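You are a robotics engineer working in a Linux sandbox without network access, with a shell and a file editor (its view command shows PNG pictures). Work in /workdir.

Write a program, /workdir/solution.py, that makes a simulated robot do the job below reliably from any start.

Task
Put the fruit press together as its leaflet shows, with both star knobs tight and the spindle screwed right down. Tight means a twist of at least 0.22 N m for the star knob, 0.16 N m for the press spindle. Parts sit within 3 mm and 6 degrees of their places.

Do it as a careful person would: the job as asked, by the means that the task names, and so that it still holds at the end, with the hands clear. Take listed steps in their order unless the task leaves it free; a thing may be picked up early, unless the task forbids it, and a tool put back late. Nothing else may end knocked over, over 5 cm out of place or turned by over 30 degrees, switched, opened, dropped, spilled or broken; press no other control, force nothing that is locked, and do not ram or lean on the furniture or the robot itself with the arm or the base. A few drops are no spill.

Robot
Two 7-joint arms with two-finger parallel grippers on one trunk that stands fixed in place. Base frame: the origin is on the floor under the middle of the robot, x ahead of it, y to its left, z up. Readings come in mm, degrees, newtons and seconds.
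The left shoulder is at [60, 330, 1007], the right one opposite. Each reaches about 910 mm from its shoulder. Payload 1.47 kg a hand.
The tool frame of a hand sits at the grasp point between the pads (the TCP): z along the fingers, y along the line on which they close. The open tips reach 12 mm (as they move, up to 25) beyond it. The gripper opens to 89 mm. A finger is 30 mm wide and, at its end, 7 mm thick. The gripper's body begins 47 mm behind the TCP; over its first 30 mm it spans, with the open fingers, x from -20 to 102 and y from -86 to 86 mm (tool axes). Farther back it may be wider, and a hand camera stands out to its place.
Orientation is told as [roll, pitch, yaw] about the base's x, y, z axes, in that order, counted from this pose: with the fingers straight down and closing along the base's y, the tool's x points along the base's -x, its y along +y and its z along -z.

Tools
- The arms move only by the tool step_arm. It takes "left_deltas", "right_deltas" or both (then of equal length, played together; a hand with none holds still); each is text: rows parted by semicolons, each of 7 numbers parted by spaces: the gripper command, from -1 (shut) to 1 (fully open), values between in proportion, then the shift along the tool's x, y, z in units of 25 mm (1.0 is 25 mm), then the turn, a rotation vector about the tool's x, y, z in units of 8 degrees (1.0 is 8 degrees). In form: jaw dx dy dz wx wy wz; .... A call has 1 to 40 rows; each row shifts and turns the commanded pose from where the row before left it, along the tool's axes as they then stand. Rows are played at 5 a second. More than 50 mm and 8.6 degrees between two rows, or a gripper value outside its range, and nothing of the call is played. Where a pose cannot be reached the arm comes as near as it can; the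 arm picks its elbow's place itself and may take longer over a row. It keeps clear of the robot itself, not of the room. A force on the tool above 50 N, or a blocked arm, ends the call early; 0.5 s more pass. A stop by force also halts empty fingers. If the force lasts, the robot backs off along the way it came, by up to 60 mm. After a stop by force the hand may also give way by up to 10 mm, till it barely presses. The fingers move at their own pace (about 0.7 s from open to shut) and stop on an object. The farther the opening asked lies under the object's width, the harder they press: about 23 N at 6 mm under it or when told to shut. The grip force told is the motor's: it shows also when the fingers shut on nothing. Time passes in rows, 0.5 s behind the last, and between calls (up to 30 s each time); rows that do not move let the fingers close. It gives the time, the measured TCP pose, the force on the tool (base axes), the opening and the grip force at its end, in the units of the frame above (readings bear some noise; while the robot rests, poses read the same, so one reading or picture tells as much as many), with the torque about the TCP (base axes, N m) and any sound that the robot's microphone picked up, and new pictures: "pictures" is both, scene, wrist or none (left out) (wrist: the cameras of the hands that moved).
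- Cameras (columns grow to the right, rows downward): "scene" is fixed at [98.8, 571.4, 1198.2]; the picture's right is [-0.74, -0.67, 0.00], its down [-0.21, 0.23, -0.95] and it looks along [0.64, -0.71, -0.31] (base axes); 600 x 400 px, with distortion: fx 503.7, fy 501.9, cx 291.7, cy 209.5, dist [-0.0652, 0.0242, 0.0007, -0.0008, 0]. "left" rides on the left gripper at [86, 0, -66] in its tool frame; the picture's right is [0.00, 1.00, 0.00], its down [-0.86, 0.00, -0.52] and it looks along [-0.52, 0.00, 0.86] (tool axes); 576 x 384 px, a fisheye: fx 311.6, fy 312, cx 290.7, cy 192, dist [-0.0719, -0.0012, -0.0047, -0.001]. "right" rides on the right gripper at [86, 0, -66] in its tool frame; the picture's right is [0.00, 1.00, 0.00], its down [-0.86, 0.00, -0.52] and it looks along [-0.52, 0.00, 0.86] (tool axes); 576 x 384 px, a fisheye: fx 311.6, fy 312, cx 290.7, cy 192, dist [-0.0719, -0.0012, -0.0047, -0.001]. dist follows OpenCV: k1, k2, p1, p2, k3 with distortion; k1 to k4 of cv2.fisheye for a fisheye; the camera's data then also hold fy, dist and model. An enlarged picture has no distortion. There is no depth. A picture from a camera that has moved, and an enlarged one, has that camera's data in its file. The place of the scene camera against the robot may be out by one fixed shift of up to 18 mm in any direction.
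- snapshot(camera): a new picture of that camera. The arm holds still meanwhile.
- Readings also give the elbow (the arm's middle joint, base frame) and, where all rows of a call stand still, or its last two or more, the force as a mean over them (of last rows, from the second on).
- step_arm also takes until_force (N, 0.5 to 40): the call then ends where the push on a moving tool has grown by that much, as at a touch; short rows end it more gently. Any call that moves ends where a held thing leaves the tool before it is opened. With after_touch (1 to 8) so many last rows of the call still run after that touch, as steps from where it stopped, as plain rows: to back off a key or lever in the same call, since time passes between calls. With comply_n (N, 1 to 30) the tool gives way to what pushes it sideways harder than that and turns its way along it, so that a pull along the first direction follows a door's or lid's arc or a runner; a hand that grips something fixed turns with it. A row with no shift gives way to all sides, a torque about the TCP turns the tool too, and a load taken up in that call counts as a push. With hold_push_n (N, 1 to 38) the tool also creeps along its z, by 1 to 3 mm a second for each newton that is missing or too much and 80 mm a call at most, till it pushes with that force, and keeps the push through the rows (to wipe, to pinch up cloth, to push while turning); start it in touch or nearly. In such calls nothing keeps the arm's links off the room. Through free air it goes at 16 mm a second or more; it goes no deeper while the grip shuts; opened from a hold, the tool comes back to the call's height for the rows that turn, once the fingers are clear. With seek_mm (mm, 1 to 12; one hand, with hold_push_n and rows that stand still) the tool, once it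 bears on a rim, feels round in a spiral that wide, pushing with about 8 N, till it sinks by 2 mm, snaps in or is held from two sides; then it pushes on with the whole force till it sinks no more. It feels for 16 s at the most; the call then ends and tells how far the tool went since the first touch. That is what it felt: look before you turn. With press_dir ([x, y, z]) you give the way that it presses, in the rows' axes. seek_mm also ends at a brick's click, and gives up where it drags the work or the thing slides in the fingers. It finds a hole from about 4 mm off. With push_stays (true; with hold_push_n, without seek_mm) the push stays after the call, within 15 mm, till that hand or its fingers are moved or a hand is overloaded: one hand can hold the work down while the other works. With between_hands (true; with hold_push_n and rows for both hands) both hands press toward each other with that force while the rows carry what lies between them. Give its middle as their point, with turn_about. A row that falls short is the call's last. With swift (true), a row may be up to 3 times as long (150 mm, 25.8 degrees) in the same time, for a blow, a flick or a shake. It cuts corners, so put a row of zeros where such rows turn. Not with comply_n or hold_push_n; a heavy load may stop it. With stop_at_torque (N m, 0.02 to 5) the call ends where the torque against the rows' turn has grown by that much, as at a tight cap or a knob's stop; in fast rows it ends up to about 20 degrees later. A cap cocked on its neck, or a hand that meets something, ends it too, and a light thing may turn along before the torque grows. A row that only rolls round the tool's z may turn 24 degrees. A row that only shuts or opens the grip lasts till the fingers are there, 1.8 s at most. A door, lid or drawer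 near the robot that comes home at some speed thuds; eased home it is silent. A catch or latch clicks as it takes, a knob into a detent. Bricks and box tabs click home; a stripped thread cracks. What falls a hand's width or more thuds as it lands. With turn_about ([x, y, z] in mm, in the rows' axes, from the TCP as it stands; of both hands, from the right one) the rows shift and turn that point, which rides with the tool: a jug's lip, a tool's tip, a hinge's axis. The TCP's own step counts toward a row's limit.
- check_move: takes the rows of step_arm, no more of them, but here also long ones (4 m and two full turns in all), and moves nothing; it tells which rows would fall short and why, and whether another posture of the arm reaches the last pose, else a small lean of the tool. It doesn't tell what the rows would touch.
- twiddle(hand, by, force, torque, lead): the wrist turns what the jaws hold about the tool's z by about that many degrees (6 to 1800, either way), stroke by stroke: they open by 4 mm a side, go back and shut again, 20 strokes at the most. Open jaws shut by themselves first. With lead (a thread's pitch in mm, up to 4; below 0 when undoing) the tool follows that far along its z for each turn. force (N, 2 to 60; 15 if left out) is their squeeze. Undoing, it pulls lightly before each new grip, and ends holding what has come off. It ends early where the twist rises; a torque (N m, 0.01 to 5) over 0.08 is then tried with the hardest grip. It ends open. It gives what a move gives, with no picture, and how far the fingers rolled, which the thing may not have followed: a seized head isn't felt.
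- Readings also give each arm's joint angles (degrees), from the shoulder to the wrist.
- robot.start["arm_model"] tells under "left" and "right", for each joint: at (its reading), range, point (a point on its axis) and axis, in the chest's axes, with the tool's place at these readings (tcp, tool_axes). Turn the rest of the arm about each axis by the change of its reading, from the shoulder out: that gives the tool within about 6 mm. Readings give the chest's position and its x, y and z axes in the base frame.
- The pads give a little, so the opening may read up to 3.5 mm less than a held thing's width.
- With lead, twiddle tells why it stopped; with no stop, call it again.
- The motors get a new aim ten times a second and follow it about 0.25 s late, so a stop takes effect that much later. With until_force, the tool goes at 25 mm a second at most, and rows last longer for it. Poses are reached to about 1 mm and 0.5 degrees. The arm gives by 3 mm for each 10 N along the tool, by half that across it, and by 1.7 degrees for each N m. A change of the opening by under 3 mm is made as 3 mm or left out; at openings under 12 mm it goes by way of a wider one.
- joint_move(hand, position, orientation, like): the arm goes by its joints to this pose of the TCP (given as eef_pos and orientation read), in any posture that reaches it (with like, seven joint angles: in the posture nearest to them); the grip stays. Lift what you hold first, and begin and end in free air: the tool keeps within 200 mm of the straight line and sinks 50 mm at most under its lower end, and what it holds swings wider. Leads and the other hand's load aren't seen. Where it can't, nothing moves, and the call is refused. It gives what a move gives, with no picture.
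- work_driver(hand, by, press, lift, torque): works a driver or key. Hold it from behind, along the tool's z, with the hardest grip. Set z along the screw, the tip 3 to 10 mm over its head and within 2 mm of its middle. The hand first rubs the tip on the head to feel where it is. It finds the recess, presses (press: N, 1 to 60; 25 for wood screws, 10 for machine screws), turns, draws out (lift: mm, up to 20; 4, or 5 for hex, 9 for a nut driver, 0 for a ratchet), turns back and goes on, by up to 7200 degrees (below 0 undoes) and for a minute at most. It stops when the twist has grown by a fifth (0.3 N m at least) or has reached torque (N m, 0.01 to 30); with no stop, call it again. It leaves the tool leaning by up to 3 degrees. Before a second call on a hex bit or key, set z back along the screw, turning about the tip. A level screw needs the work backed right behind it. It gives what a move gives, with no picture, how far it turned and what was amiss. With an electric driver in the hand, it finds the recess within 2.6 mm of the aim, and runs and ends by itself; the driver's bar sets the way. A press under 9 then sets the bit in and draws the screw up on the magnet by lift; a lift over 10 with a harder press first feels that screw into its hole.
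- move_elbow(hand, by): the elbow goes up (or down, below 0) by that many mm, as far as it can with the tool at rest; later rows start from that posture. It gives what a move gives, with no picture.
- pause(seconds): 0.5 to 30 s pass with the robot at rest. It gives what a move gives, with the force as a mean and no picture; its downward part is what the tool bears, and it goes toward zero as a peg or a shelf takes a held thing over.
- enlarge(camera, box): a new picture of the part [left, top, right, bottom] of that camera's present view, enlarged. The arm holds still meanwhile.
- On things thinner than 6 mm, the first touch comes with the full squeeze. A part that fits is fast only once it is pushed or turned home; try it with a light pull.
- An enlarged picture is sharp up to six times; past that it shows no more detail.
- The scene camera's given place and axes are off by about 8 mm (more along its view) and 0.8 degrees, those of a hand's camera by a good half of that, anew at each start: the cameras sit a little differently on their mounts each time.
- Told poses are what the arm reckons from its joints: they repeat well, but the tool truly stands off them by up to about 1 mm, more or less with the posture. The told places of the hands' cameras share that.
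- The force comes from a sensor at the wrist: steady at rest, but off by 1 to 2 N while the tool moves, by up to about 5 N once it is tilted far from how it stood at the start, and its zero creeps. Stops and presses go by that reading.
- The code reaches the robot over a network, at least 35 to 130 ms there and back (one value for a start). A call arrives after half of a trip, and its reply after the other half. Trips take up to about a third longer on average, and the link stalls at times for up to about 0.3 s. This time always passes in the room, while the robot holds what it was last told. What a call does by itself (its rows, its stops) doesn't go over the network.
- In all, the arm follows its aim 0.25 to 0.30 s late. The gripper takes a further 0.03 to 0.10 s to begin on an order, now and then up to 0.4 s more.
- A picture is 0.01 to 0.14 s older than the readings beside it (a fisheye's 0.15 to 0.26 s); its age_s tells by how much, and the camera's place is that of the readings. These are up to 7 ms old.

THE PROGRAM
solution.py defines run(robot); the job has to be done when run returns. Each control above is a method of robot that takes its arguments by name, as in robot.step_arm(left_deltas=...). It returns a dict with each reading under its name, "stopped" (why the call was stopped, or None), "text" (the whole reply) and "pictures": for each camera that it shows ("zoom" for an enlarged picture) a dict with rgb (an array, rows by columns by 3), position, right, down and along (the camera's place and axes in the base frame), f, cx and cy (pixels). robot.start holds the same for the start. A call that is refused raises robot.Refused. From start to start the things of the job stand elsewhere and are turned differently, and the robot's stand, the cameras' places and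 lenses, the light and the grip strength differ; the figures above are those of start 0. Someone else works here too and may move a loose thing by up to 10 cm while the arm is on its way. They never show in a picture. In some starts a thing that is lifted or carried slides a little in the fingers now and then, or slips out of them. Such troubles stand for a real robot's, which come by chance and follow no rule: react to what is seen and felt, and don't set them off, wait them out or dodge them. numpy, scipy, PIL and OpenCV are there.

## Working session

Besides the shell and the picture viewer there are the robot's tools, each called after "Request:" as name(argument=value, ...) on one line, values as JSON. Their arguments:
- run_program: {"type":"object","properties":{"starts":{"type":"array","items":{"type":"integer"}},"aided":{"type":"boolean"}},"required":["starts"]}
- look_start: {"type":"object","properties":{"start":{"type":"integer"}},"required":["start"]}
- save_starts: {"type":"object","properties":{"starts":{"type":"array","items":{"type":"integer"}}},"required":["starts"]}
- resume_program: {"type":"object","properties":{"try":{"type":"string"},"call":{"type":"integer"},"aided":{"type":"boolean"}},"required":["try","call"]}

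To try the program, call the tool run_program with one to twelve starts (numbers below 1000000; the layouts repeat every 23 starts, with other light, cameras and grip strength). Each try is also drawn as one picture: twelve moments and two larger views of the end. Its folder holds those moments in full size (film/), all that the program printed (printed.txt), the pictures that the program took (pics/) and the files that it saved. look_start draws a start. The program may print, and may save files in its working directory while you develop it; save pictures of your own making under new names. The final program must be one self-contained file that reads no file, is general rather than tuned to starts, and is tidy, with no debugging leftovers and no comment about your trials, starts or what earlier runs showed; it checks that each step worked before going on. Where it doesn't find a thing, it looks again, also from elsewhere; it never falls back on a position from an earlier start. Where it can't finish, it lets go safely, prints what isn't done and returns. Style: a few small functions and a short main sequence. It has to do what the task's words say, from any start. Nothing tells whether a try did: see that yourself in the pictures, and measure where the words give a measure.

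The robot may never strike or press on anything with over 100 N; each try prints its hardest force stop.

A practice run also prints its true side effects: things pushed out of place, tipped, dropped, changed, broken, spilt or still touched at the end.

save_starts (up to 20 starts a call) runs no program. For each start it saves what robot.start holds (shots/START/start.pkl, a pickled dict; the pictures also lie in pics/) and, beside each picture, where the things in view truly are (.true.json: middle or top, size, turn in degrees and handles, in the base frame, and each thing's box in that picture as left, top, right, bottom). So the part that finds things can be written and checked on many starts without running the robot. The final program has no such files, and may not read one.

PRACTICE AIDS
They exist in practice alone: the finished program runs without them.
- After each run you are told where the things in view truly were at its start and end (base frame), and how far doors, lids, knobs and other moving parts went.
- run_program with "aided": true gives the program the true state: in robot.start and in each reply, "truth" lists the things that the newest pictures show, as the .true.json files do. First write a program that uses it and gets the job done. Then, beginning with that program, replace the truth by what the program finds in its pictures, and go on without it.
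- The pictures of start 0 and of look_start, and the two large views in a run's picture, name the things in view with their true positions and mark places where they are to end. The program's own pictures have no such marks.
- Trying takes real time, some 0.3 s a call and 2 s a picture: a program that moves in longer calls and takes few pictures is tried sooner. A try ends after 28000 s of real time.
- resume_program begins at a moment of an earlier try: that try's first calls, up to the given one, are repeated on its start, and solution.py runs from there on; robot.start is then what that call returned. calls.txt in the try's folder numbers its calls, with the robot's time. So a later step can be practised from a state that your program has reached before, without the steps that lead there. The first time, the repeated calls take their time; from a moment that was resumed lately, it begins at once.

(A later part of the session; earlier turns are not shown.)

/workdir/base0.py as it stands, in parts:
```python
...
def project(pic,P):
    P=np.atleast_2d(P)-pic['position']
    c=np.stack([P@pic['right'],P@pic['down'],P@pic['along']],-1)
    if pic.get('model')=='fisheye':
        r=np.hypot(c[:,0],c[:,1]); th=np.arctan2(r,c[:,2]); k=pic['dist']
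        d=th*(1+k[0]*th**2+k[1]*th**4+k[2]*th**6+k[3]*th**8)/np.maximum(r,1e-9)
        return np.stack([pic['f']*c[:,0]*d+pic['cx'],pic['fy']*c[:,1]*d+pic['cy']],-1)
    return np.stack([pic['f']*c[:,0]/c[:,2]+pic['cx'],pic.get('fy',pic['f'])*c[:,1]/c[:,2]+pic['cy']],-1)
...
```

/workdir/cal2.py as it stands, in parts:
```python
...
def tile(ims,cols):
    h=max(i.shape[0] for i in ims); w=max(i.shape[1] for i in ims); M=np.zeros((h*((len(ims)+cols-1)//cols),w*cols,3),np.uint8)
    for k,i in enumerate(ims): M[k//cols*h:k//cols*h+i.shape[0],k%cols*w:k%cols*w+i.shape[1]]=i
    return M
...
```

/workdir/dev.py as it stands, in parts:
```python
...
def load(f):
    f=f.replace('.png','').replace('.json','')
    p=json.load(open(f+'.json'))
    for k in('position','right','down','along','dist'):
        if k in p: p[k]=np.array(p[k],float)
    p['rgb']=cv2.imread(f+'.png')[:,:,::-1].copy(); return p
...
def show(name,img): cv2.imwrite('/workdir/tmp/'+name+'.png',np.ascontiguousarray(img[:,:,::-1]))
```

```bash
mkdir -p /workdir/src; cd /workdir; cat > src/1_geometry.py <<'E'
"""Puts the fruit press together in the order of its leaflet.

Lengths are in mm and angles in degrees; a pose is a 4 x 4 matrix. Every part is a set of convex
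solids that serves both to find it in the hand cameras' pictures and to keep the hands clear of it.
"""
import itertools
from collections import namedtuple
from functools import lru_cache

import cv2
import numpy as np
from scipy.optimize import least_squares
from scipy.spatial import ConvexHull
from scipy.spatial.transform import Rotation

inv, norm = np.linalg.inv, np.linalg.norm


class Trouble(Exception):
    """A step did not work out."""


# ---------------------------------------------------------------- poses

def shift(x=0.0, y=0.0, z=0.0):
    pose = np.eye(4)
    pose[:3, 3] = x, y, z
    return pose


def turn(axis, degrees):
    pose, i, j = np.eye(4), *{"x": (1, 2), "y": (2, 0), "z": (0, 1)}[axis]
    c, s = np.cos(np.radians(degrees)), np.sin(np.radians(degrees))
    pose[[i, i, j, j], [i, j, i, j]] = c, -s, s, c
    return pose


def nudge(step):
    """The pose for a shift and a rotation vector."""
    pose = shift(*step[:3])
    pose[:3, :3] = Rotation.from_rotvec(step[3:], degrees=True).as_matrix()
    return pose


def step_between(a, b):
    """The shift and rotation vector that lead from pose a to pose b, in a's axes."""
    pose = inv(a) @ b
    return np.r_[pose[:3, 3], Rotation.from_matrix(pose[:3, :3]).as_rotvec(degrees=True)]


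def moved(pose, points):
    return np.asarray(points, float) @ pose[:3, :3].T + pose[:3, 3]


def raised(pose, height):
    return shift(z=height) @ pose


def swung(pose, centre, degrees):
    """The pose turned about the upright line through centre."""
    return shift(*centre) @ turn("z", degrees) @ shift(*-np.asarray(centre)) @ pose


def bearing(vector):
    return np.degrees(np.arctan2(vector[1], vector[0]))


def wrapped(angle, period=360):
    return (angle + period / 2) % period - period / 2


def pointing(heading, lean):
    """Tool axes that lean from straight down toward heading, with the camera on the upper side."""
    return turn("z", heading) @ turn("y", -lean) @ turn("x", 180)


def heading_of(tool):
    return bearing(tool[:3, 1]) + 90


def tilt_of(pose):
    return np.degrees(np.arccos(np.clip(pose[2, 2], -1, 1)))


# ---------------------------------------------------------------- shapes

class Solid:
    """A convex body. Its outline is sought in pictures if seen; it hides and blocks if hard."""

    def __init__(self, corners, seen=True, hard=True):
        hull = ConvexHull(corners)
        self.corners, self.seen, self.hard = hull.points, seen, hard
        self.planes = np.unique(hull.equations.round(4), axis=0)
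        self.faces = hull.points[hull.simplices]

    def surface(self, spacing):
        """Points strewn over the faces."""
        points = []
        for a, b, c in self.faces:
            u, v = np.meshgrid(*(np.linspace(0, 1, int(length / spacing) + 2)
                                 for length in (max(norm(b - a), norm(c - a)), norm(c - b))))
            u, v = u.reshape(-1, 1), v.reshape(-1, 1)
            points.append(a + u * (b - a) + u * v * (c - b))
        points = np.vstack(points)
        return points[np.unique((points / (0.6 * spacing)).round(), axis=0, return_index=True)[1]]

    def hides(self, points, eye):
        """Which of the points lie behind or in this body, seen from eye."""
        rays = eye - points
        rays /= norm(rays, axis=1, keepdims=True)
        depth = -(points @ self.planes[:, :3].T + self.planes[:, 3] + 0.15)
        rate = rays @ self.planes[:, :3].T + 1e-9
        enter = np.where(rate < 0, depth / rate, 0).max(axis=1)
        leave = np.where(rate > 0, depth / rate, np.inf).min(axis=1)
        return leave > np.maximum(enter, 0)


def slab(x, y, z0, z1):
    return np.array(list(itertools.product((-x, x), (-y, y), (z0, z1))), float)


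def rod(radius, z0, z1, x=0.0, y=0.0):
    angles = np.linspace(0, 2 * np.pi, 48 if radius > 30 else 24, endpoint=False)
    return np.array([(x + radius * np.cos(a), y + radius * np.sin(a), z) for a in angles for z in (z0, z1)])


def disc(radius, z, x=0.0, y=0.0):
    """A circle that shows on a face."""
    return Solid(rod(radius, z, z + 0.02, x, y), hard=False)


def ring(inner, outer, z0, z1):
    sector = [(r * np.cos(a), r * np.sin(a), z) for r in (inner, outer) for a in (-0.131, 0.131) for z in (z0, z1)]
    return [Solid(moved(turn("z", a), sector), seen=False) for a in range(0, 360, 15)]


class Shape:
    """A kind of thing, upright with its foot at the origin; it looks the same after a turn by period."""

    def __init__(self, name, period, solids, spacing=4):
        self.name, self.period, self.solids = name, period, solids
        self.points = np.vstack([solid.surface(spacing) for solid in solids if solid.hard])
        self.low, self.high = self.points.min(axis=0), self.points.max(axis=0)
        self.middle, self.radius = (self.low + self.high) / 2, norm(self.high - self.low) / 2


class Thing:
    def __init__(self, shape, pose):
        self.shape, self.pose, self.fitted = shape, pose, False

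    @property
    def middle(self):
        return moved(self.pose, self.shape.middle)


# Heights on the press count from the table.
ROD_Y, ROD_TOP, POST_TOP, BEAM_TOP, NUT_TOP = 118, 192, 100, 182, 188
SOCKET_RADIUS, SOCKET_FLOOR, SOCKET_TOP = 60, 27, 46

BASE = Shape("base", 180, [
    Solid(slab(95, 150, 0, 20), seen=False), Solid(slab(95, 150, 19, 19.5), hard=False),
    Solid(rod(92, 20, 38), hard=False), disc(88, 38), *ring(88, 92, 20, 38),
    Solid(rod(70, 20, SOCKET_TOP), seen=False),
    *(disc(4, 21.5, x, y) for x in (-82, 82) for y in (-138, 138)),
    *(Solid(rod(radius, z0, z1, y=y)) for y in (-ROD_Y, ROD_Y)
      for radius, z0, z1 in ((17, 20, 24), (11, 24, POST_TOP), (4, POST_TOP, ROD_TOP)))], spacing=5)
STAVE = Shape("stave", 180, [Solid(np.vstack([slab(12, 5, 0, 97), slab(10.5, 3.5, 97, 100)])),
                             Solid(slab(10.5, 3.5, 100, 100.02), hard=False)], spacing=3)
HOOP = Shape("hoop", 15, [Solid(rod(71, 0, 18), hard=False), disc(55, 18), *ring(55, 71, 0, 18)])
PLATE = Shape("pressing plate", 15, [Solid(rod(53, 0, 15)), Solid(rod(14, 15, 81)), Solid(rod(12, 81, 85)), disc(11, 85)])
SLEEVE = Shape("sleeve", 15, [Solid(rod(10.8, 0, 60)), disc(10.8, 60), disc(5.7, 60)])
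BEAM = Shape("crossbeam", 180, [Solid(slab(140, 18, 0, 22)), Solid(rod(15, 22, 28)), disc(8.3, 28),
                                disc(4.75, 22, -ROD_Y), disc(4.75, 22, ROD_Y)])
KNOB = Shape("star knob", 72, [Solid(rod(9, 0, 8), seen=False), Solid(rod(14.5, 9, 24.5)), *(
    Solid(moved(turn("z", a), rod(6.5, 9, 24.5, y=11.2))) for a in range(0, 360, 72))])
SPINDLE = Shape("spindle", 180, [
    Solid(np.vstack([rod(5, 2, 40), rod(3, 0, 2)])), Solid(rod(6.3, 40, 56), seen=False),
    Solid(np.vstack([rod(14, 58, 84), rod(12, 56, 86)])),
    *(Solid(moved(shift(z=76) @ turn("y", a), rod(4, 13, 47))) for a in (-90, 90))], spacing=3)
STAND = Shape("spindle stand", 180, [Solid(slab(20, 20, 0, 40)), disc(7.5, 40), Solid(slab(20, 32, 0, 3))])
RACK = Shape("stave rack", 180, [Solid(slab(122, 52, 0, 22), seen=False)], spacing=6)


# ---------------------------------------------------------------- the hand

def finger_reach(opening):
    """How far the fingertips stand beyond the TCP."""
    return np.sqrt(55 ** 2 - (opening / 2 - 9) ** 2) - 30


@lru_cache(None)
def hand_boxes(opening):
    """The fingers, their links, the gripper's body and the camera as (low, high) corners in tool axes."""
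    y, z = opening / 2, finger_reach(opening)
    finger = [((-16, y, z - 50), (16, y + 7, z)), ((-9, y, z - 50), (9, y + 14, z - 12)),
              ((-15, y, -50), (15, y + 18, z - 39)), ((-8, y, z - 78), (8, y + 33, z - 50)),
              ((-7, 40, -88), (7, 53 + 0.73 * y, z - 62))]
    other = [((x0, -y1, z0), (x1, -y0, z1)) for (x0, y0, z0), (x1, y1, z1) in finger]
    body = [((-23, -50, -75), (23, 50, -47)), ((-29, -50, -110), (29, 50, -75)), ((-38, -48, -200), (38, 48, -110)),
            ((-56, -15, -121), (0, 15, -84)), ((70, -15, -102), (108, 15, -64)), ((0, -8, -132), (85, 8, -90))]
    return np.array(finger + other + body, float)


@lru_cache(None)
def hand_shape(opening):
    """What the hand hides from its own camera."""
    boxes = hand_boxes(opening)[:11]
    return Shape("hand", 360, [Solid(list(itertools.product(*box.T)), seen=False) for box in boxes], spacing=50)
E
cat > src/2_arm.py <<'E'


# ---------------------------------------------------------------- driving an arm

CAMERA = shift(86, 0, -66) @ turn("y", -31.2) @ turn("z", 90)
DOWNWARD = turn("y", 180)


def line(start, end, stride=45, swing=8.4):
    """Poses in even steps from start (left out) to end."""
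    step = step_between(start, end)
    count = int(max(norm(step[:3]) / stride, norm(step[3:]) / swing)) + 1
    return [start @ nudge(step * (i + 1) / count) for i in range(count)]


class Arm:
    """One arm: its readings, the pose last asked of it (aim), its camera and what it holds."""

    def __init__(self, robot, side):
        self.robot, self.side = robot, side
        self.shoulder = np.add(robot.start["chest position"], robot.start["arm_model"][side]["point"][0])
        self.lens = robot.start["pictures"][side]
        self.mount = np.eye(4)
        self.load = self.grip = None
        self.read(robot.start)
        self.aim, self.opening = self.pose, self.width

    def read(self, reply):
        self.pose = shift(*reply[self.side + "_eef_pos"])
        self.pose[:3, :3] = Rotation.from_euler("xyz", reply[self.side + "_orientation"], degrees=True).as_matrix()
        self.pose = self.pose @ DOWNWARD
        self.width = reply[self.side + "_width"]
        self.force = np.array(reply[self.side + "_wrist_force"])
        self.torque = np.array(reply[self.side + "_wrist_torque"])
        if self.load:
            self.load.pose = self.pose @ inv(self.grip)

    def play(self, poses, **options):
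        """Passes through the poses; returns why the arm stopped, or None."""
        jaw = np.clip(self.opening / 44.45 - 1, -1, 1)
        for first in range(0, len(poses), 40):
            batch = [self.aim] + poses[first:first + 40]
            rows = [np.r_[jaw, step_between(a, b) / (25, 25, 25, 8, 8, 8)] for a, b in zip(batch, batch[1:])]
            text = ";".join(" ".join(f"{value:.5f}" for value in row) for row in rows)
            reply = self.robot.step_arm(**{self.side + "_deltas": text}, **options)
            self.read(reply)
            self.aim = self.pose if reply["stopped"] or "hold_push_n" in options else batch[-1]
            if reply["stopped"]:
                return reply["stopped"]
        return None

    def travel(self, poses):
        """Moves through free air, and takes the reading there as a check on the aim."""
        stopped = self.play(poses + poses[-1:])
        if stopped or norm(self.pose[:3, 3] - self.aim[:3, 3]) > 12:
            self.aim = self.pose
            raise Trouble(f"the {self.side} arm did not get through ({stopped or 'it fell short'})")
        self.aim = self.aim @ nudge(0.7 * step_between(self.aim, self.pose))

    def settle(self, goal, within=0.6):
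        """Goes straight to goal and corrects until the reading agrees."""
        for _ in range(3):
            self.travel(line(self.aim, goal))
            error = step_between(self.pose, goal)
            if norm(error[:3]) < within and norm(error[3:]) < 0.6 * within:
                break

    def feel(self, goal, force, stride=8):
        """Goes straight toward goal until the push has grown by force; true if it touched."""
        return self.play(line(self.aim, goal, stride), until_force=force) is not None

    def set_opening(self, opening):
        self.opening = opening
        self.play([self.aim])

    def swing_to(self, goal):
        """Goes to goal by the joints, into a posture with the elbow up and the wrist untwisted."""
        angles = Rotation.from_matrix((goal @ inv(DOWNWARD))[:3, :3]).as_euler("xyz", degrees=True)
        self.read(self.robot.joint_move(hand=self.side, position=goal[:3, 3].tolist(), orientation=angles.tolist(),
                                        like=[0, 0, 0, 110, 0, 60, 0]))
        self.aim = self.pose

    def picture(self, point, radius):
        """An enlarged picture of all within radius of point."""
        x, y, z = moved(inv(self.pose @ CAMERA @ self.mount), point)
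        angle = np.arctan2(np.hypot(x, y), z)
        scale = self.lens["f"] * angle * (1 + self.lens["dist"][0] * angle ** 2) / max(np.hypot(x, y), 1e-6)
        size = np.array(self.lens["rgb"].shape[1::-1])
        half = np.clip(self.lens["f"] * np.arctan(radius / norm((x, y, z))), 48, size[1] / 2)
        centre = np.clip((self.lens["cx"] + scale * x, self.lens["cy"] + scale * y), half, size - half)
        reply = self.robot.enlarge(camera=self.side, box=[int(v) for v in (*centre - half, *centre + half)])
        return View(reply["pictures"]["zoom"], self)
E
cat > src/3_vision.py <<'E'


# ---------------------------------------------------------------- measuring in pictures

class View:
    """An enlarged picture from a hand's camera."""

    def __init__(self, picture, arm):
        self.arm, self.rgb = arm, picture["rgb"]
        self.f, self.centre = picture["f"], np.array([picture["cx"], picture["cy"]])
        self.told = shift(*picture["position"])
        self.told[:3, :3] = np.column_stack([picture["right"], picture["down"], picture["along"]])
        self.hand = Thing(hand_shape(round(arm.width)), arm.pose)
        lab = cv2.cvtColor(cv2.GaussianBlur(self.rgb.astype(np.float32) / 255, (0, 0), 0.9), cv2.COLOR_RGB2Lab)
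        self.slopes = [cv2.Sobel(lab, -1, *axis, scale=1 / 8) for axis in ((1, 0), (0, 1))]

    @property
    def camera(self):
        return self.told @ self.arm.mount

    def project(self, points, camera=None):
        local = moved(inv(self.camera if camera is None else camera), points)
        return self.centre + self.f * local[..., :2] / np.maximum(local[..., 2:], 5)

    def on_level(self, pixels, z):
        """Where the rays through these pixels meet the level z."""
        flat = (np.asarray(pixels, float) - self.centre) / self.f
        rays = np.concatenate([flat, np.ones_like(flat[..., :1])], axis=-1) @ self.camera[:3, :3].T
        return self.camera[:3, 3] + rays * (z - self.camera[2, 3]) / np.minimum(rays[..., 2:], -0.05)

    def hidden(self, points, things):
        """Which points are out of the picture, or behind the hand or one of the things."""
        pixels, eye = self.project(points), self.camera[:3, 3]
        hidden = (pixels.min(axis=1) < 4) | (pixels.max(axis=1) > len(self.rgb) - 5)
        rays = (points - eye) / norm(points - eye, axis=1, keepdims=True)
        for thing in [self.hand, *things]:
            near = ~hidden & (norm(np.cross(rays, thing.middle - eye), axis=1) < thing.shape.radius)
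            if near.any():
                local, local_eye = moved(inv(thing.pose), points[near]), moved(inv(thing.pose), eye)
                hidden[near] = np.any([s.hides(local, local_eye) for s in thing.shape.solids if s.hard], axis=0)
        return hidden

    def outline(self, thing, others, count=260):
        """Points on the thing's visible outline, their outward normals in the picture, and the visible share."""
        edges = []
        for solid in thing.shape.solids:
            if solid.seen:
                corners = moved(thing.pose, solid.corners)
                loop = corners[cv2.convexHull(self.project(corners).astype(np.float32), returnPoints=False)[:, 0]]
                edges.append(np.stack([loop, np.roll(loop, -1, axis=0)], axis=1))
        edges = np.vstack(edges)
        along = np.diff(self.project(edges), axis=1)[:, 0]
        length = np.minimum(norm(along, axis=1), 2 * len(self.rgb))
        ends = np.cumsum(length)
        marks = np.arange(1, ends[-1], 2.5)
        which = np.searchsorted(ends, marks)
        points = edges[which, 1] + ((ends[which] - marks) / length[which])[:, None] * (edges[which, 0] - edges[which, 1])
        normals = along[which, ::-1] * (1, -1) / norm(along[which], axis=1, keepdims=True)
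        own = np.flatnonzero(~np.any([s.hides(moved(inv(thing.pose), points), moved(inv(thing.pose), self.camera[:3, 3]))
                                      for s in thing.shape.solids if s.hard], axis=0))
        own = own[::len(own) // (4 * count) + 1]
        keep = own[~self.hidden(points[own], others)]
        share = len(keep) / max(len(own), 1)
        keep = keep[::len(keep) // count + 1]
        return points[keep], normals[keep], share

    def edge_strength(self, points, normals, offsets):
        """How sharply the colour changes across the outline (0 to 1), at these offsets along its normals."""
        at = (self.project(points)[:, None] + offsets[:, None] * normals[:, None]).astype(np.float32)
        dx, dy = (cv2.remap(slope, at[..., 0], at[..., 1], cv2.INTER_CUBIC) for slope in self.slopes)
        nx, ny = normals[:, 0, None, None], normals[:, 1, None, None]
        change = np.maximum(norm(dx * nx + dy * ny, axis=2) - norm(dx * ny - dy * nx, axis=2), 0)
        return change / (change + 1.5)


def pixel_rates(view, points, normals, frame):
    """How far each outline point moves along its normal for a unit step along and about the frame's axes."""
    pixels = view.project(points)
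    steps = (frame @ nudge(step) @ inv(frame) for step in 0.1 * np.eye(6))
    return np.column_stack([10 * ((view.project(moved(step, points)) - pixels) * normals).sum(axis=1) for step in steps])


def best_grid_step(view, points, normals, rates, spans):
    """The step within the spans that lays the outline on the most edges, and the grid's spacing."""
    pixels = spans * np.sqrt((rates ** 2).mean(axis=0))
    blur = 1.0
    while np.prod(2 * (pixels / blur).round() + 1) > 7000:
        blur *= 1.15
    counts = (pixels / blur).round().astype(int)
    grid = np.array(list(itertools.product(*(np.linspace(-s, s, 2 * n + 1) if n else [0] for s, n in zip(spans, counts)))))
    offsets = (grid @ rates.T).round().astype(int)
    reach = np.abs(offsets).max() + 1
    strength = view.edge_strength(points, normals, np.arange(-reach, reach + 1.0)).astype(np.float32)
    strength = cv2.dilate(strength, np.ones((1, 2 * int(blur / 1.6) + 1)))
    strength = cv2.GaussianBlur(strength, (0, 1), 0.5 * blur, sigmaY=0.1)
    score = strength[np.arange(len(points)), offsets + reach].mean(axis=1)
    score -= 0.01 * ((grid / np.maximum(spans, 1e-9)) ** 2).sum(axis=1)
    return grid[score.argmax()], spans / np.maximum(counts, 1), blur


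def nearest_edges(view, points, normals, reach):
    """For each outline point the offset of the likeliest edge within reach, and that edge's strength."""
    offsets = np.arange(-reach - 0.25, reach + 0.5, 0.25)
    strength = view.edge_strength(points, normals, offsets)
    inner = strength[:, 1:-1]
    peaks = inner * (inner >= strength[:, :-2]) * (inner > strength[:, 2:])
    best = (peaks * np.exp(-0.7 * (offsets[1:-1] / reach) ** 2)).argmax(axis=1)
    return offsets[1:-1][best], peaks[np.arange(len(points)), best]


Match = namedtuple("Match", "pose score share")


def fit(view, thing, spans, others=(), frame=None):
    """Lays the thing's outline on the picture's edges, by steps within spans along and about the frame's axes.

    The score tells how much of the visible outline lies on edges, the share how much of it is visible.
    """
    frame = shift(*thing.middle) if frame is None else frame
    others = [other for other in others if other is not thing]
    spans, total, trial = np.array(spans, float), np.zeros(6), Thing(thing.shape, thing.pose)
    free, search, blur = spans > 0, spans, np.inf
    for reach in (None, None, None, 3.0, 2.0, 2.0):
        if reach is None and blur < 1.6:
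            continue
        points, normals, share = view.outline(trial, others)
        if len(points) < 12:
            return Match(thing.pose, 0.0, 0.0)
        rates = pixel_rates(view, points, normals, frame @ nudge(total))
        if reach is None:
            step, spacing, blur = best_grid_step(view, points, normals, rates, search)
            total, search = total + step, np.minimum(1.5 * spacing, spans)
        else:
            offsets, strength = nearest_edges(view, points, normals, reach)
            step, prior = np.zeros(free.sum()), 2 / spans[free] ** 2
            for _ in range(5):
                misses = offsets - rates[:, free] @ step
                weighted = rates[:, free].T * strength ** 2 / (1 + (misses / 0.9) ** 2)
                step = np.linalg.solve(weighted @ rates[:, free] + np.diag(prior), weighted @ offsets - prior * total[free])
            total[free] += step
        trial.pose = frame @ nudge(total) @ inv(frame) @ thing.pose
    return Match(trial.pose, float(np.mean(np.minimum(strength / 0.55, 1) * (np.abs(misses) < 1.4))), share)
E
cat src/1_geometry.py src/2_arm.py src/3_vision.py > core.py
cat > t_fit.py <<'E'
from core import *
import pickle, dev, time
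from cal2 import tile
class FA: pass
def mkview(l,c):
    a=FA(); h=l['hand']; a.side=h; a.load=None; Arm.read(a,l['read']); a.mount=nudge(c); return View(l['pic'],a)
def draw(v,things,others=()):
    im=np.ascontiguousarray(v.rgb.copy())
    for t in things:
        P,N,s=v.outline(t,[o for o in others if o is not t])
        for u in v.project(P): cv2.circle(im,(int(u[0]*16),int(u[1]*16)),14,(0,255,0),-1,cv2.LINE_AA,4)
    return im
if __name__=='__main__':
    L=pickle.load(open('runs/004_start2/log.pkl','rb')); c=np.load('tmp/cal.npy')[:6]
    ims=[]
    for i in range(7):
        v=mkview(L[i],c); t=Thing(BASE,shift(729,-103,740)); t0=time.time()
        m=fit(v,t,[10,10,0,0,0,3]); t.pose=m.pose; m2=fit(v,t,[1,1,3,.5,.5,.5])
        print(i,m.pose[:3,3],bearing(m.pose[:,0]).round(2),round(m.score,2),round(m.share,2),step_between(m.pose,m2.pose),round(m2.score,2),round(time.time()-t0,2))
        if i in(1,2): ims.append(draw(v,[t]))
    for i,sh,T,sp in((7,KNOB,shift(545,-408,740),[6,6,0,0,0,36]),(8,SPINDLE,shift(733,-505,754)@turn('z',78)@turn('y',90)@turn('z',90)@shift(z=-71),[8,8,0,0,10,10]),(10,STAND,shift(650,-372,740),[6,6,0,0,0,5]),(13,PLATE,shift(884,251,740),[12,12,0,0,0,0])):
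        v=mkview(L[i],c if i<12 else np.zeros(6)); t=Thing(sh,T); m=fit(v,t,sp); t.pose=m.pose; print(sh.name,t.middle,m.score,m.share); ims.append(draw(v,[t]))
    dev.show('m',tile(ims,3))
E
python3 t_fit.py
```

```text
0 [724.69 -98.33 740.  ] 0.1 0.72 0.83 [ 0.23 -0.01 -1.16 -0.05 -0.23  0.01] 0.73 0.2
1 [724.57 -98.52 740.  ] 0.19 0.81 0.61 [ 0.05  0.05 -0.67 -0.09 -0.08 -0.02] 0.79 0.22
2 [725.56 -97.63 740.  ] 0.75 0.7 0.94 [ 0.3   0.08 -1.13 -0.11 -0.22 -0.22] 0.68 0.17
3 [724.79 -98.49 740.  ] 0.02 0.56 0.93 [ 0.63  0.52 -2.39  0.09 -0.47 -0.05] 0.69 0.17
4 [724.65 -98.4  740.  ] 0.35 0.69 0.96 [ 0.89 -0.11 -2.07 -0.25 -0.31 -0.13] 0.75 0.16
5 [725.66 -98.49 740.  ] 0.75 0.72 0.82 [ 0.42 -0.16 -0.95 -0.07 -0.24 -0.03] 0.74 0.09
6 [725.12 -98.43 740.  ] -0.52 0.58 0.99 [ 0.59 -0.13 -0.51 -0.02 -0.53  0.12] 0.64 0.16
star knob [ 547.31 -409.98  752.25] 0.4087580044401845 1.0
spindle [ 726.8  -526.84  754.  ] 0.43831845974813943 0.9553719008264463
spindle stand [ 650.51 -369.06  760.  ] 0.7062468802731375 1.0
pressing plate [894.17 245.8  782.5 ] 0.5122282086289263 1.0
```

View /workdir/tmp/m.png

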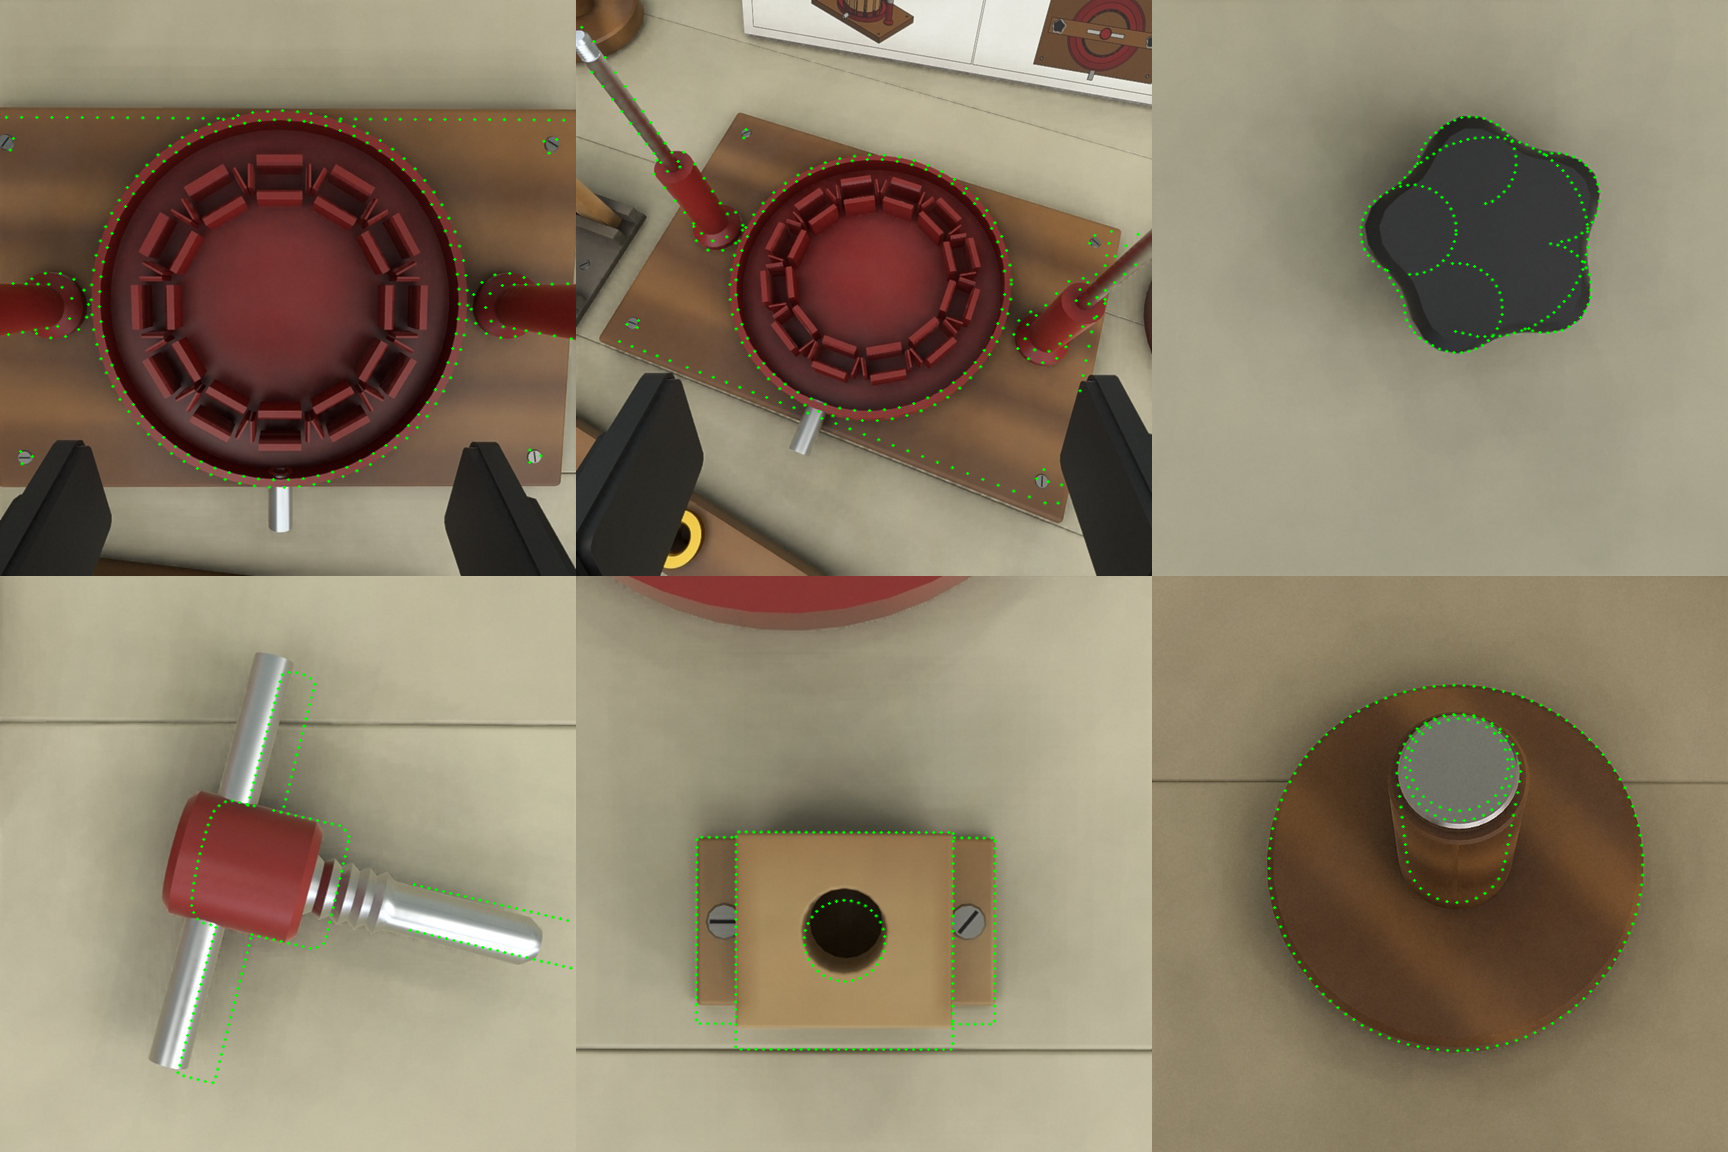

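```bash
cd /workdir; ls; ls src runs; cat src/1_geometry.py
```

```text
base0.py
base1.py
cal1.py
cal2.py
cal3.py
core.py
dev.py
mont.py
pics
runs
shots
solution.py
src
start0
t_fit.py
tmp
runs:
002_start2
003_start2
004_start2
005_start2
006_start2
007_start2
008_start2
009_start2

src:
1_geometry.py
2_arm.py
3_vision.py
"""Puts the fruit press together in the order of its leaflet.

Lengths are in mm and angles in degrees; a pose is a 4 x 4 matrix. Every part is a set of convex
solids that serves both to find it in the hand cameras' pictures and to keep the hands clear of it.
"""
import itertools
from collections import namedtuple
from functools import lru_cache

import cv2
import numpy as np
from scipy.optimize import least_squares
from scipy.spatial import ConvexHull
from scipy.spatial.transform import Rotation

inv, norm = np.linalg.inv, np.linalg.norm


class Trouble(Exception):
    """A step did not work out."""


# ---------------------------------------------------------------- poses

def shift(x=0.0, y=0.0, z=0.0):
    pose = np.eye(4)
    pose[:3, 3] = x, y, z
    return pose


def turn(axis, degrees):
    pose, i, j = np.eye(4), *{"x": (1, 2), "y": (2, 0), "z": (0, 1)}[axis]
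    c, s = np.cos(np.radians(degrees)), np.sin(np.radians(degrees))
    pose[[i, i, j, j], [i, j, i, j]] = c, -s, s, c
    return pose


def nudge(step):
    """The pose for a shift and a rotation vector."""
    pose = shift(*step[:3])
    pose[:3, :3] = Rotation.from_rotvec(step[3:], degrees=True).as_matrix()
    return pose


def step_between(a, b):
    """The shift and rotation vector that lead from pose a to pose b, in a's axes."""
    pose = inv(a) @ b
    return np.r_[pose[:3, 3], Rotation.from_matrix(pose[:3, :3]).as_rotvec(degrees=True)]


def moved(pose, points):
    return np.asarray(points, float) @ pose[:3, :3].T + pose[:3, 3]


def raised(pose, height):
    return shift(z=height) @ pose


def swung(pose, centre, degrees):
    """The pose turned about the upright line through centre."""
    return shift(*centre) @ turn("z", degrees) @ shift(*-np.asarray(centre)) @ pose


def bearing(vector):
    return np.degrees(np.arctan2(vector[1], vector[0]))


def wrapped(angle, period=360):
    return (angle + period / 2) % period - period / 2


def pointing(heading, lean):
    """Tool axes that lean from straight down toward heading, with the camera on the upper side."""
    return turn("z", heading) @ turn("y", -lean) @ turn("x", 180)


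def heading_of(tool):
    return bearing(tool[:3, 1]) + 90


def tilt_of(pose):
    return np.degrees(np.arccos(np.clip(pose[2, 2], -1, 1)))


# ---------------------------------------------------------------- shapes

class Solid:
    """A convex body. Its outline is sought in pictures if seen; it hides and blocks if hard."""

    def __init__(self, corners, seen=True, hard=True):
        hull = ConvexHull(corners)
        self.corners, self.seen, self.hard = hull.points, seen, hard
        self.planes = np.unique(hull.equations.round(4), axis=0)
        self.faces = hull.points[hull.simplices]

    def surface(self, spacing):
        """Points strewn over the faces."""
        points = []
        for a, b, c in self.faces:
            u, v = np.meshgrid(*(np.linspace(0, 1, int(length / spacing) + 2)
                                 for length in (max(norm(b - a), norm(c - a)), norm(c - b))))
            u, v = u.reshape(-1, 1), v.reshape(-1, 1)
            points.append(a + u * (b - a) + u * v * (c - b))
        points = np.vstack(points)
        return points[np.unique((points / (0.6 * spacing)).round(), axis=0, return_index=True)[1]]

    def hides(self, points, eye):
        """Which of the points lie behind or in this body, seen from eye."""
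        rays = eye - points
        rays /= norm(rays, axis=1, keepdims=True)
        depth = -(points @ self.planes[:, :3].T + self.planes[:, 3] + 0.15)
        rate = rays @ self.planes[:, :3].T + 1e-9
        enter = np.where(rate < 0, depth / rate, 0).max(axis=1)
        leave = np.where(rate > 0, depth / rate, np.inf).min(axis=1)
        return leave > np.maximum(enter, 0)


def slab(x, y, z0, z1):
    return np.array(list(itertools.product((-x, x), (-y, y), (z0, z1))), float)


def rod(radius, z0, z1, x=0.0, y=0.0):
    angles = np.linspace(0, 2 * np.pi, 48 if radius > 30 else 24, endpoint=False)
    return np.array([(x + radius * np.cos(a), y + radius * np.sin(a), z) for a in angles for z in (z0, z1)])


def disc(radius, z, x=0.0, y=0.0):
    """A circle that shows on a face."""
    return Solid(rod(radius, z, z + 0.02, x, y), hard=False)


def ring(inner, outer, z0, z1):
    sector = [(r * np.cos(a), r * np.sin(a), z) for r in (inner, outer) for a in (-0.131, 0.131) for z in (z0, z1)]
    return [Solid(moved(turn("z", a), sector), seen=False) for a in range(0, 360, 15)]


class Shape:
    """A kind of thing, upright with its foot at the origin; it looks the same after a turn by period."""

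    def __init__(self, name, period, solids, spacing=4):
        self.name, self.period, self.solids = name, period, solids
        self.points = np.vstack([solid.surface(spacing) for solid in solids if solid.hard])
        self.low, self.high = self.points.min(axis=0), self.points.max(axis=0)
        self.middle, self.radius = (self.low + self.high) / 2, norm(self.high - self.low) / 2


class Thing:
    def __init__(self, shape, pose):
        self.shape, self.pose, self.fitted = shape, pose, False

    @property
    def middle(self):
        return moved(self.pose, self.shape.middle)


# Heights on the press count from the table.
ROD_Y, ROD_TOP, POST_TOP, BEAM_TOP, NUT_TOP = 118, 192, 100, 182, 188
SOCKET_RADIUS, SOCKET_FLOOR, SOCKET_TOP = 60, 27, 46

BASE = Shape("base", 180, [
    Solid(slab(95, 150, 0, 20), seen=False), Solid(slab(95, 150, 19, 19.5), hard=False),
    Solid(rod(92, 20, 38), hard=False), disc(88, 38), *ring(88, 92, 20, 38),
    Solid(rod(70, 20, SOCKET_TOP), seen=False),
    *(disc(4, 21.5, x, y) for x in (-82, 82) for y in (-138, 138)),
    *(Solid(rod(radius, z0, z1, y=y)) for y in (-ROD_Y, ROD_Y)
      for radius, z0, z1 in ((17, 20, 24), (11, 24, POST_TOP), (4, POST_TOP, ROD_TOP)))], spacing=5)
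STAVE = Shape("stave", 180, [Solid(np.vstack([slab(12, 5, 0, 97), slab(10.5, 3.5, 97, 100)])),
                             Solid(slab(10.5, 3.5, 100, 100.02), hard=False)], spacing=3)
HOOP = Shape("hoop", 15, [Solid(rod(71, 0, 18), hard=False), disc(55, 18), *ring(55, 71, 0, 18)])
PLATE = Shape("pressing plate", 15, [Solid(rod(53, 0, 15)), Solid(rod(14, 15, 81)), Solid(rod(12, 81, 85)), disc(11, 85)])
SLEEVE = Shape("sleeve", 15, [Solid(rod(10.8, 0, 60)), disc(10.8, 60), disc(5.7, 60)])
BEAM = Shape("crossbeam", 180, [Solid(slab(140, 18, 0, 22)), Solid(rod(15, 22, 28)), disc(8.3, 28),
                                disc(4.75, 22, -ROD_Y), disc(4.75, 22, ROD_Y)])
KNOB = Shape("star knob", 72, [Solid(rod(9, 0, 8), seen=False), Solid(rod(14.5, 9, 24.5)), *(
    Solid(moved(turn("z", a), rod(6.5, 9, 24.5, y=11.2))) for a in range(0, 360, 72))])
SPINDLE = Shape("spindle", 180, [
    Solid(np.vstack([rod(5, 2, 40), rod(3, 0, 2)])), Solid(rod(6.3, 40, 56), seen=False),
    Solid(np.vstack([rod(14, 58, 84), rod(12, 56, 86)])),
    *(Solid(moved(shift(z=76) @ turn("y", a), rod(4, 13, 47))) for a in (-90, 90))], spacing=3)
STAND = Shape("spindle stand", 180, [Solid(slab(20, 20, 0, 40)), disc(7.5, 40), Solid(slab(20, 32, 0, 3))])
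RACK = Shape("stave rack", 180, [Solid(slab(122, 52, 0, 22), seen=False)], spacing=6)


# ---------------------------------------------------------------- the hand

def finger_reach(opening):
    """How far the fingertips stand beyond the TCP."""
    return np.sqrt(55 ** 2 - (opening / 2 - 9) ** 2) - 30


@lru_cache(None)
def hand_boxes(opening):
    """The fingers, their links, the gripper's body and the camera as (low, high) corners in tool axes."""
    y, z = opening / 2, finger_reach(opening)
    finger = [((-16, y, z - 50), (16, y + 7, z)), ((-9, y, z - 50), (9, y + 14, z - 12)),
              ((-15, y, -50), (15, y + 18, z - 39)), ((-8, y, z - 78), (8, y + 33, z - 50)),
              ((-7, 40, -88), (7, 53 + 0.73 * y, z - 62))]
    other = [((x0, -y1, z0), (x1, -y0, z1)) for (x0, y0, z0), (x1, y1, z1) in finger]
    body = [((-23, -50, -75), (23, 50, -47)), ((-29, -50, -110), (29, 50, -75)), ((-38, -48, -200), (38, 48, -110)),
            ((-56, -15, -121), (0, 15, -84)), ((70, -15, -102), (108, 15, -64)), ((0, -8, -132), (85, 8, -90))]
    return np.array(finger + other + body, float)


@lru_cache(None)
def hand_shape(opening):
    """What the hand hides from its own camera."""
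    boxes = hand_boxes(opening)[:11]
    return Shape("hand", 360, [Solid(list(itertools.product(*box.T)), seen=False) for box in boxes], spacing=50)
```

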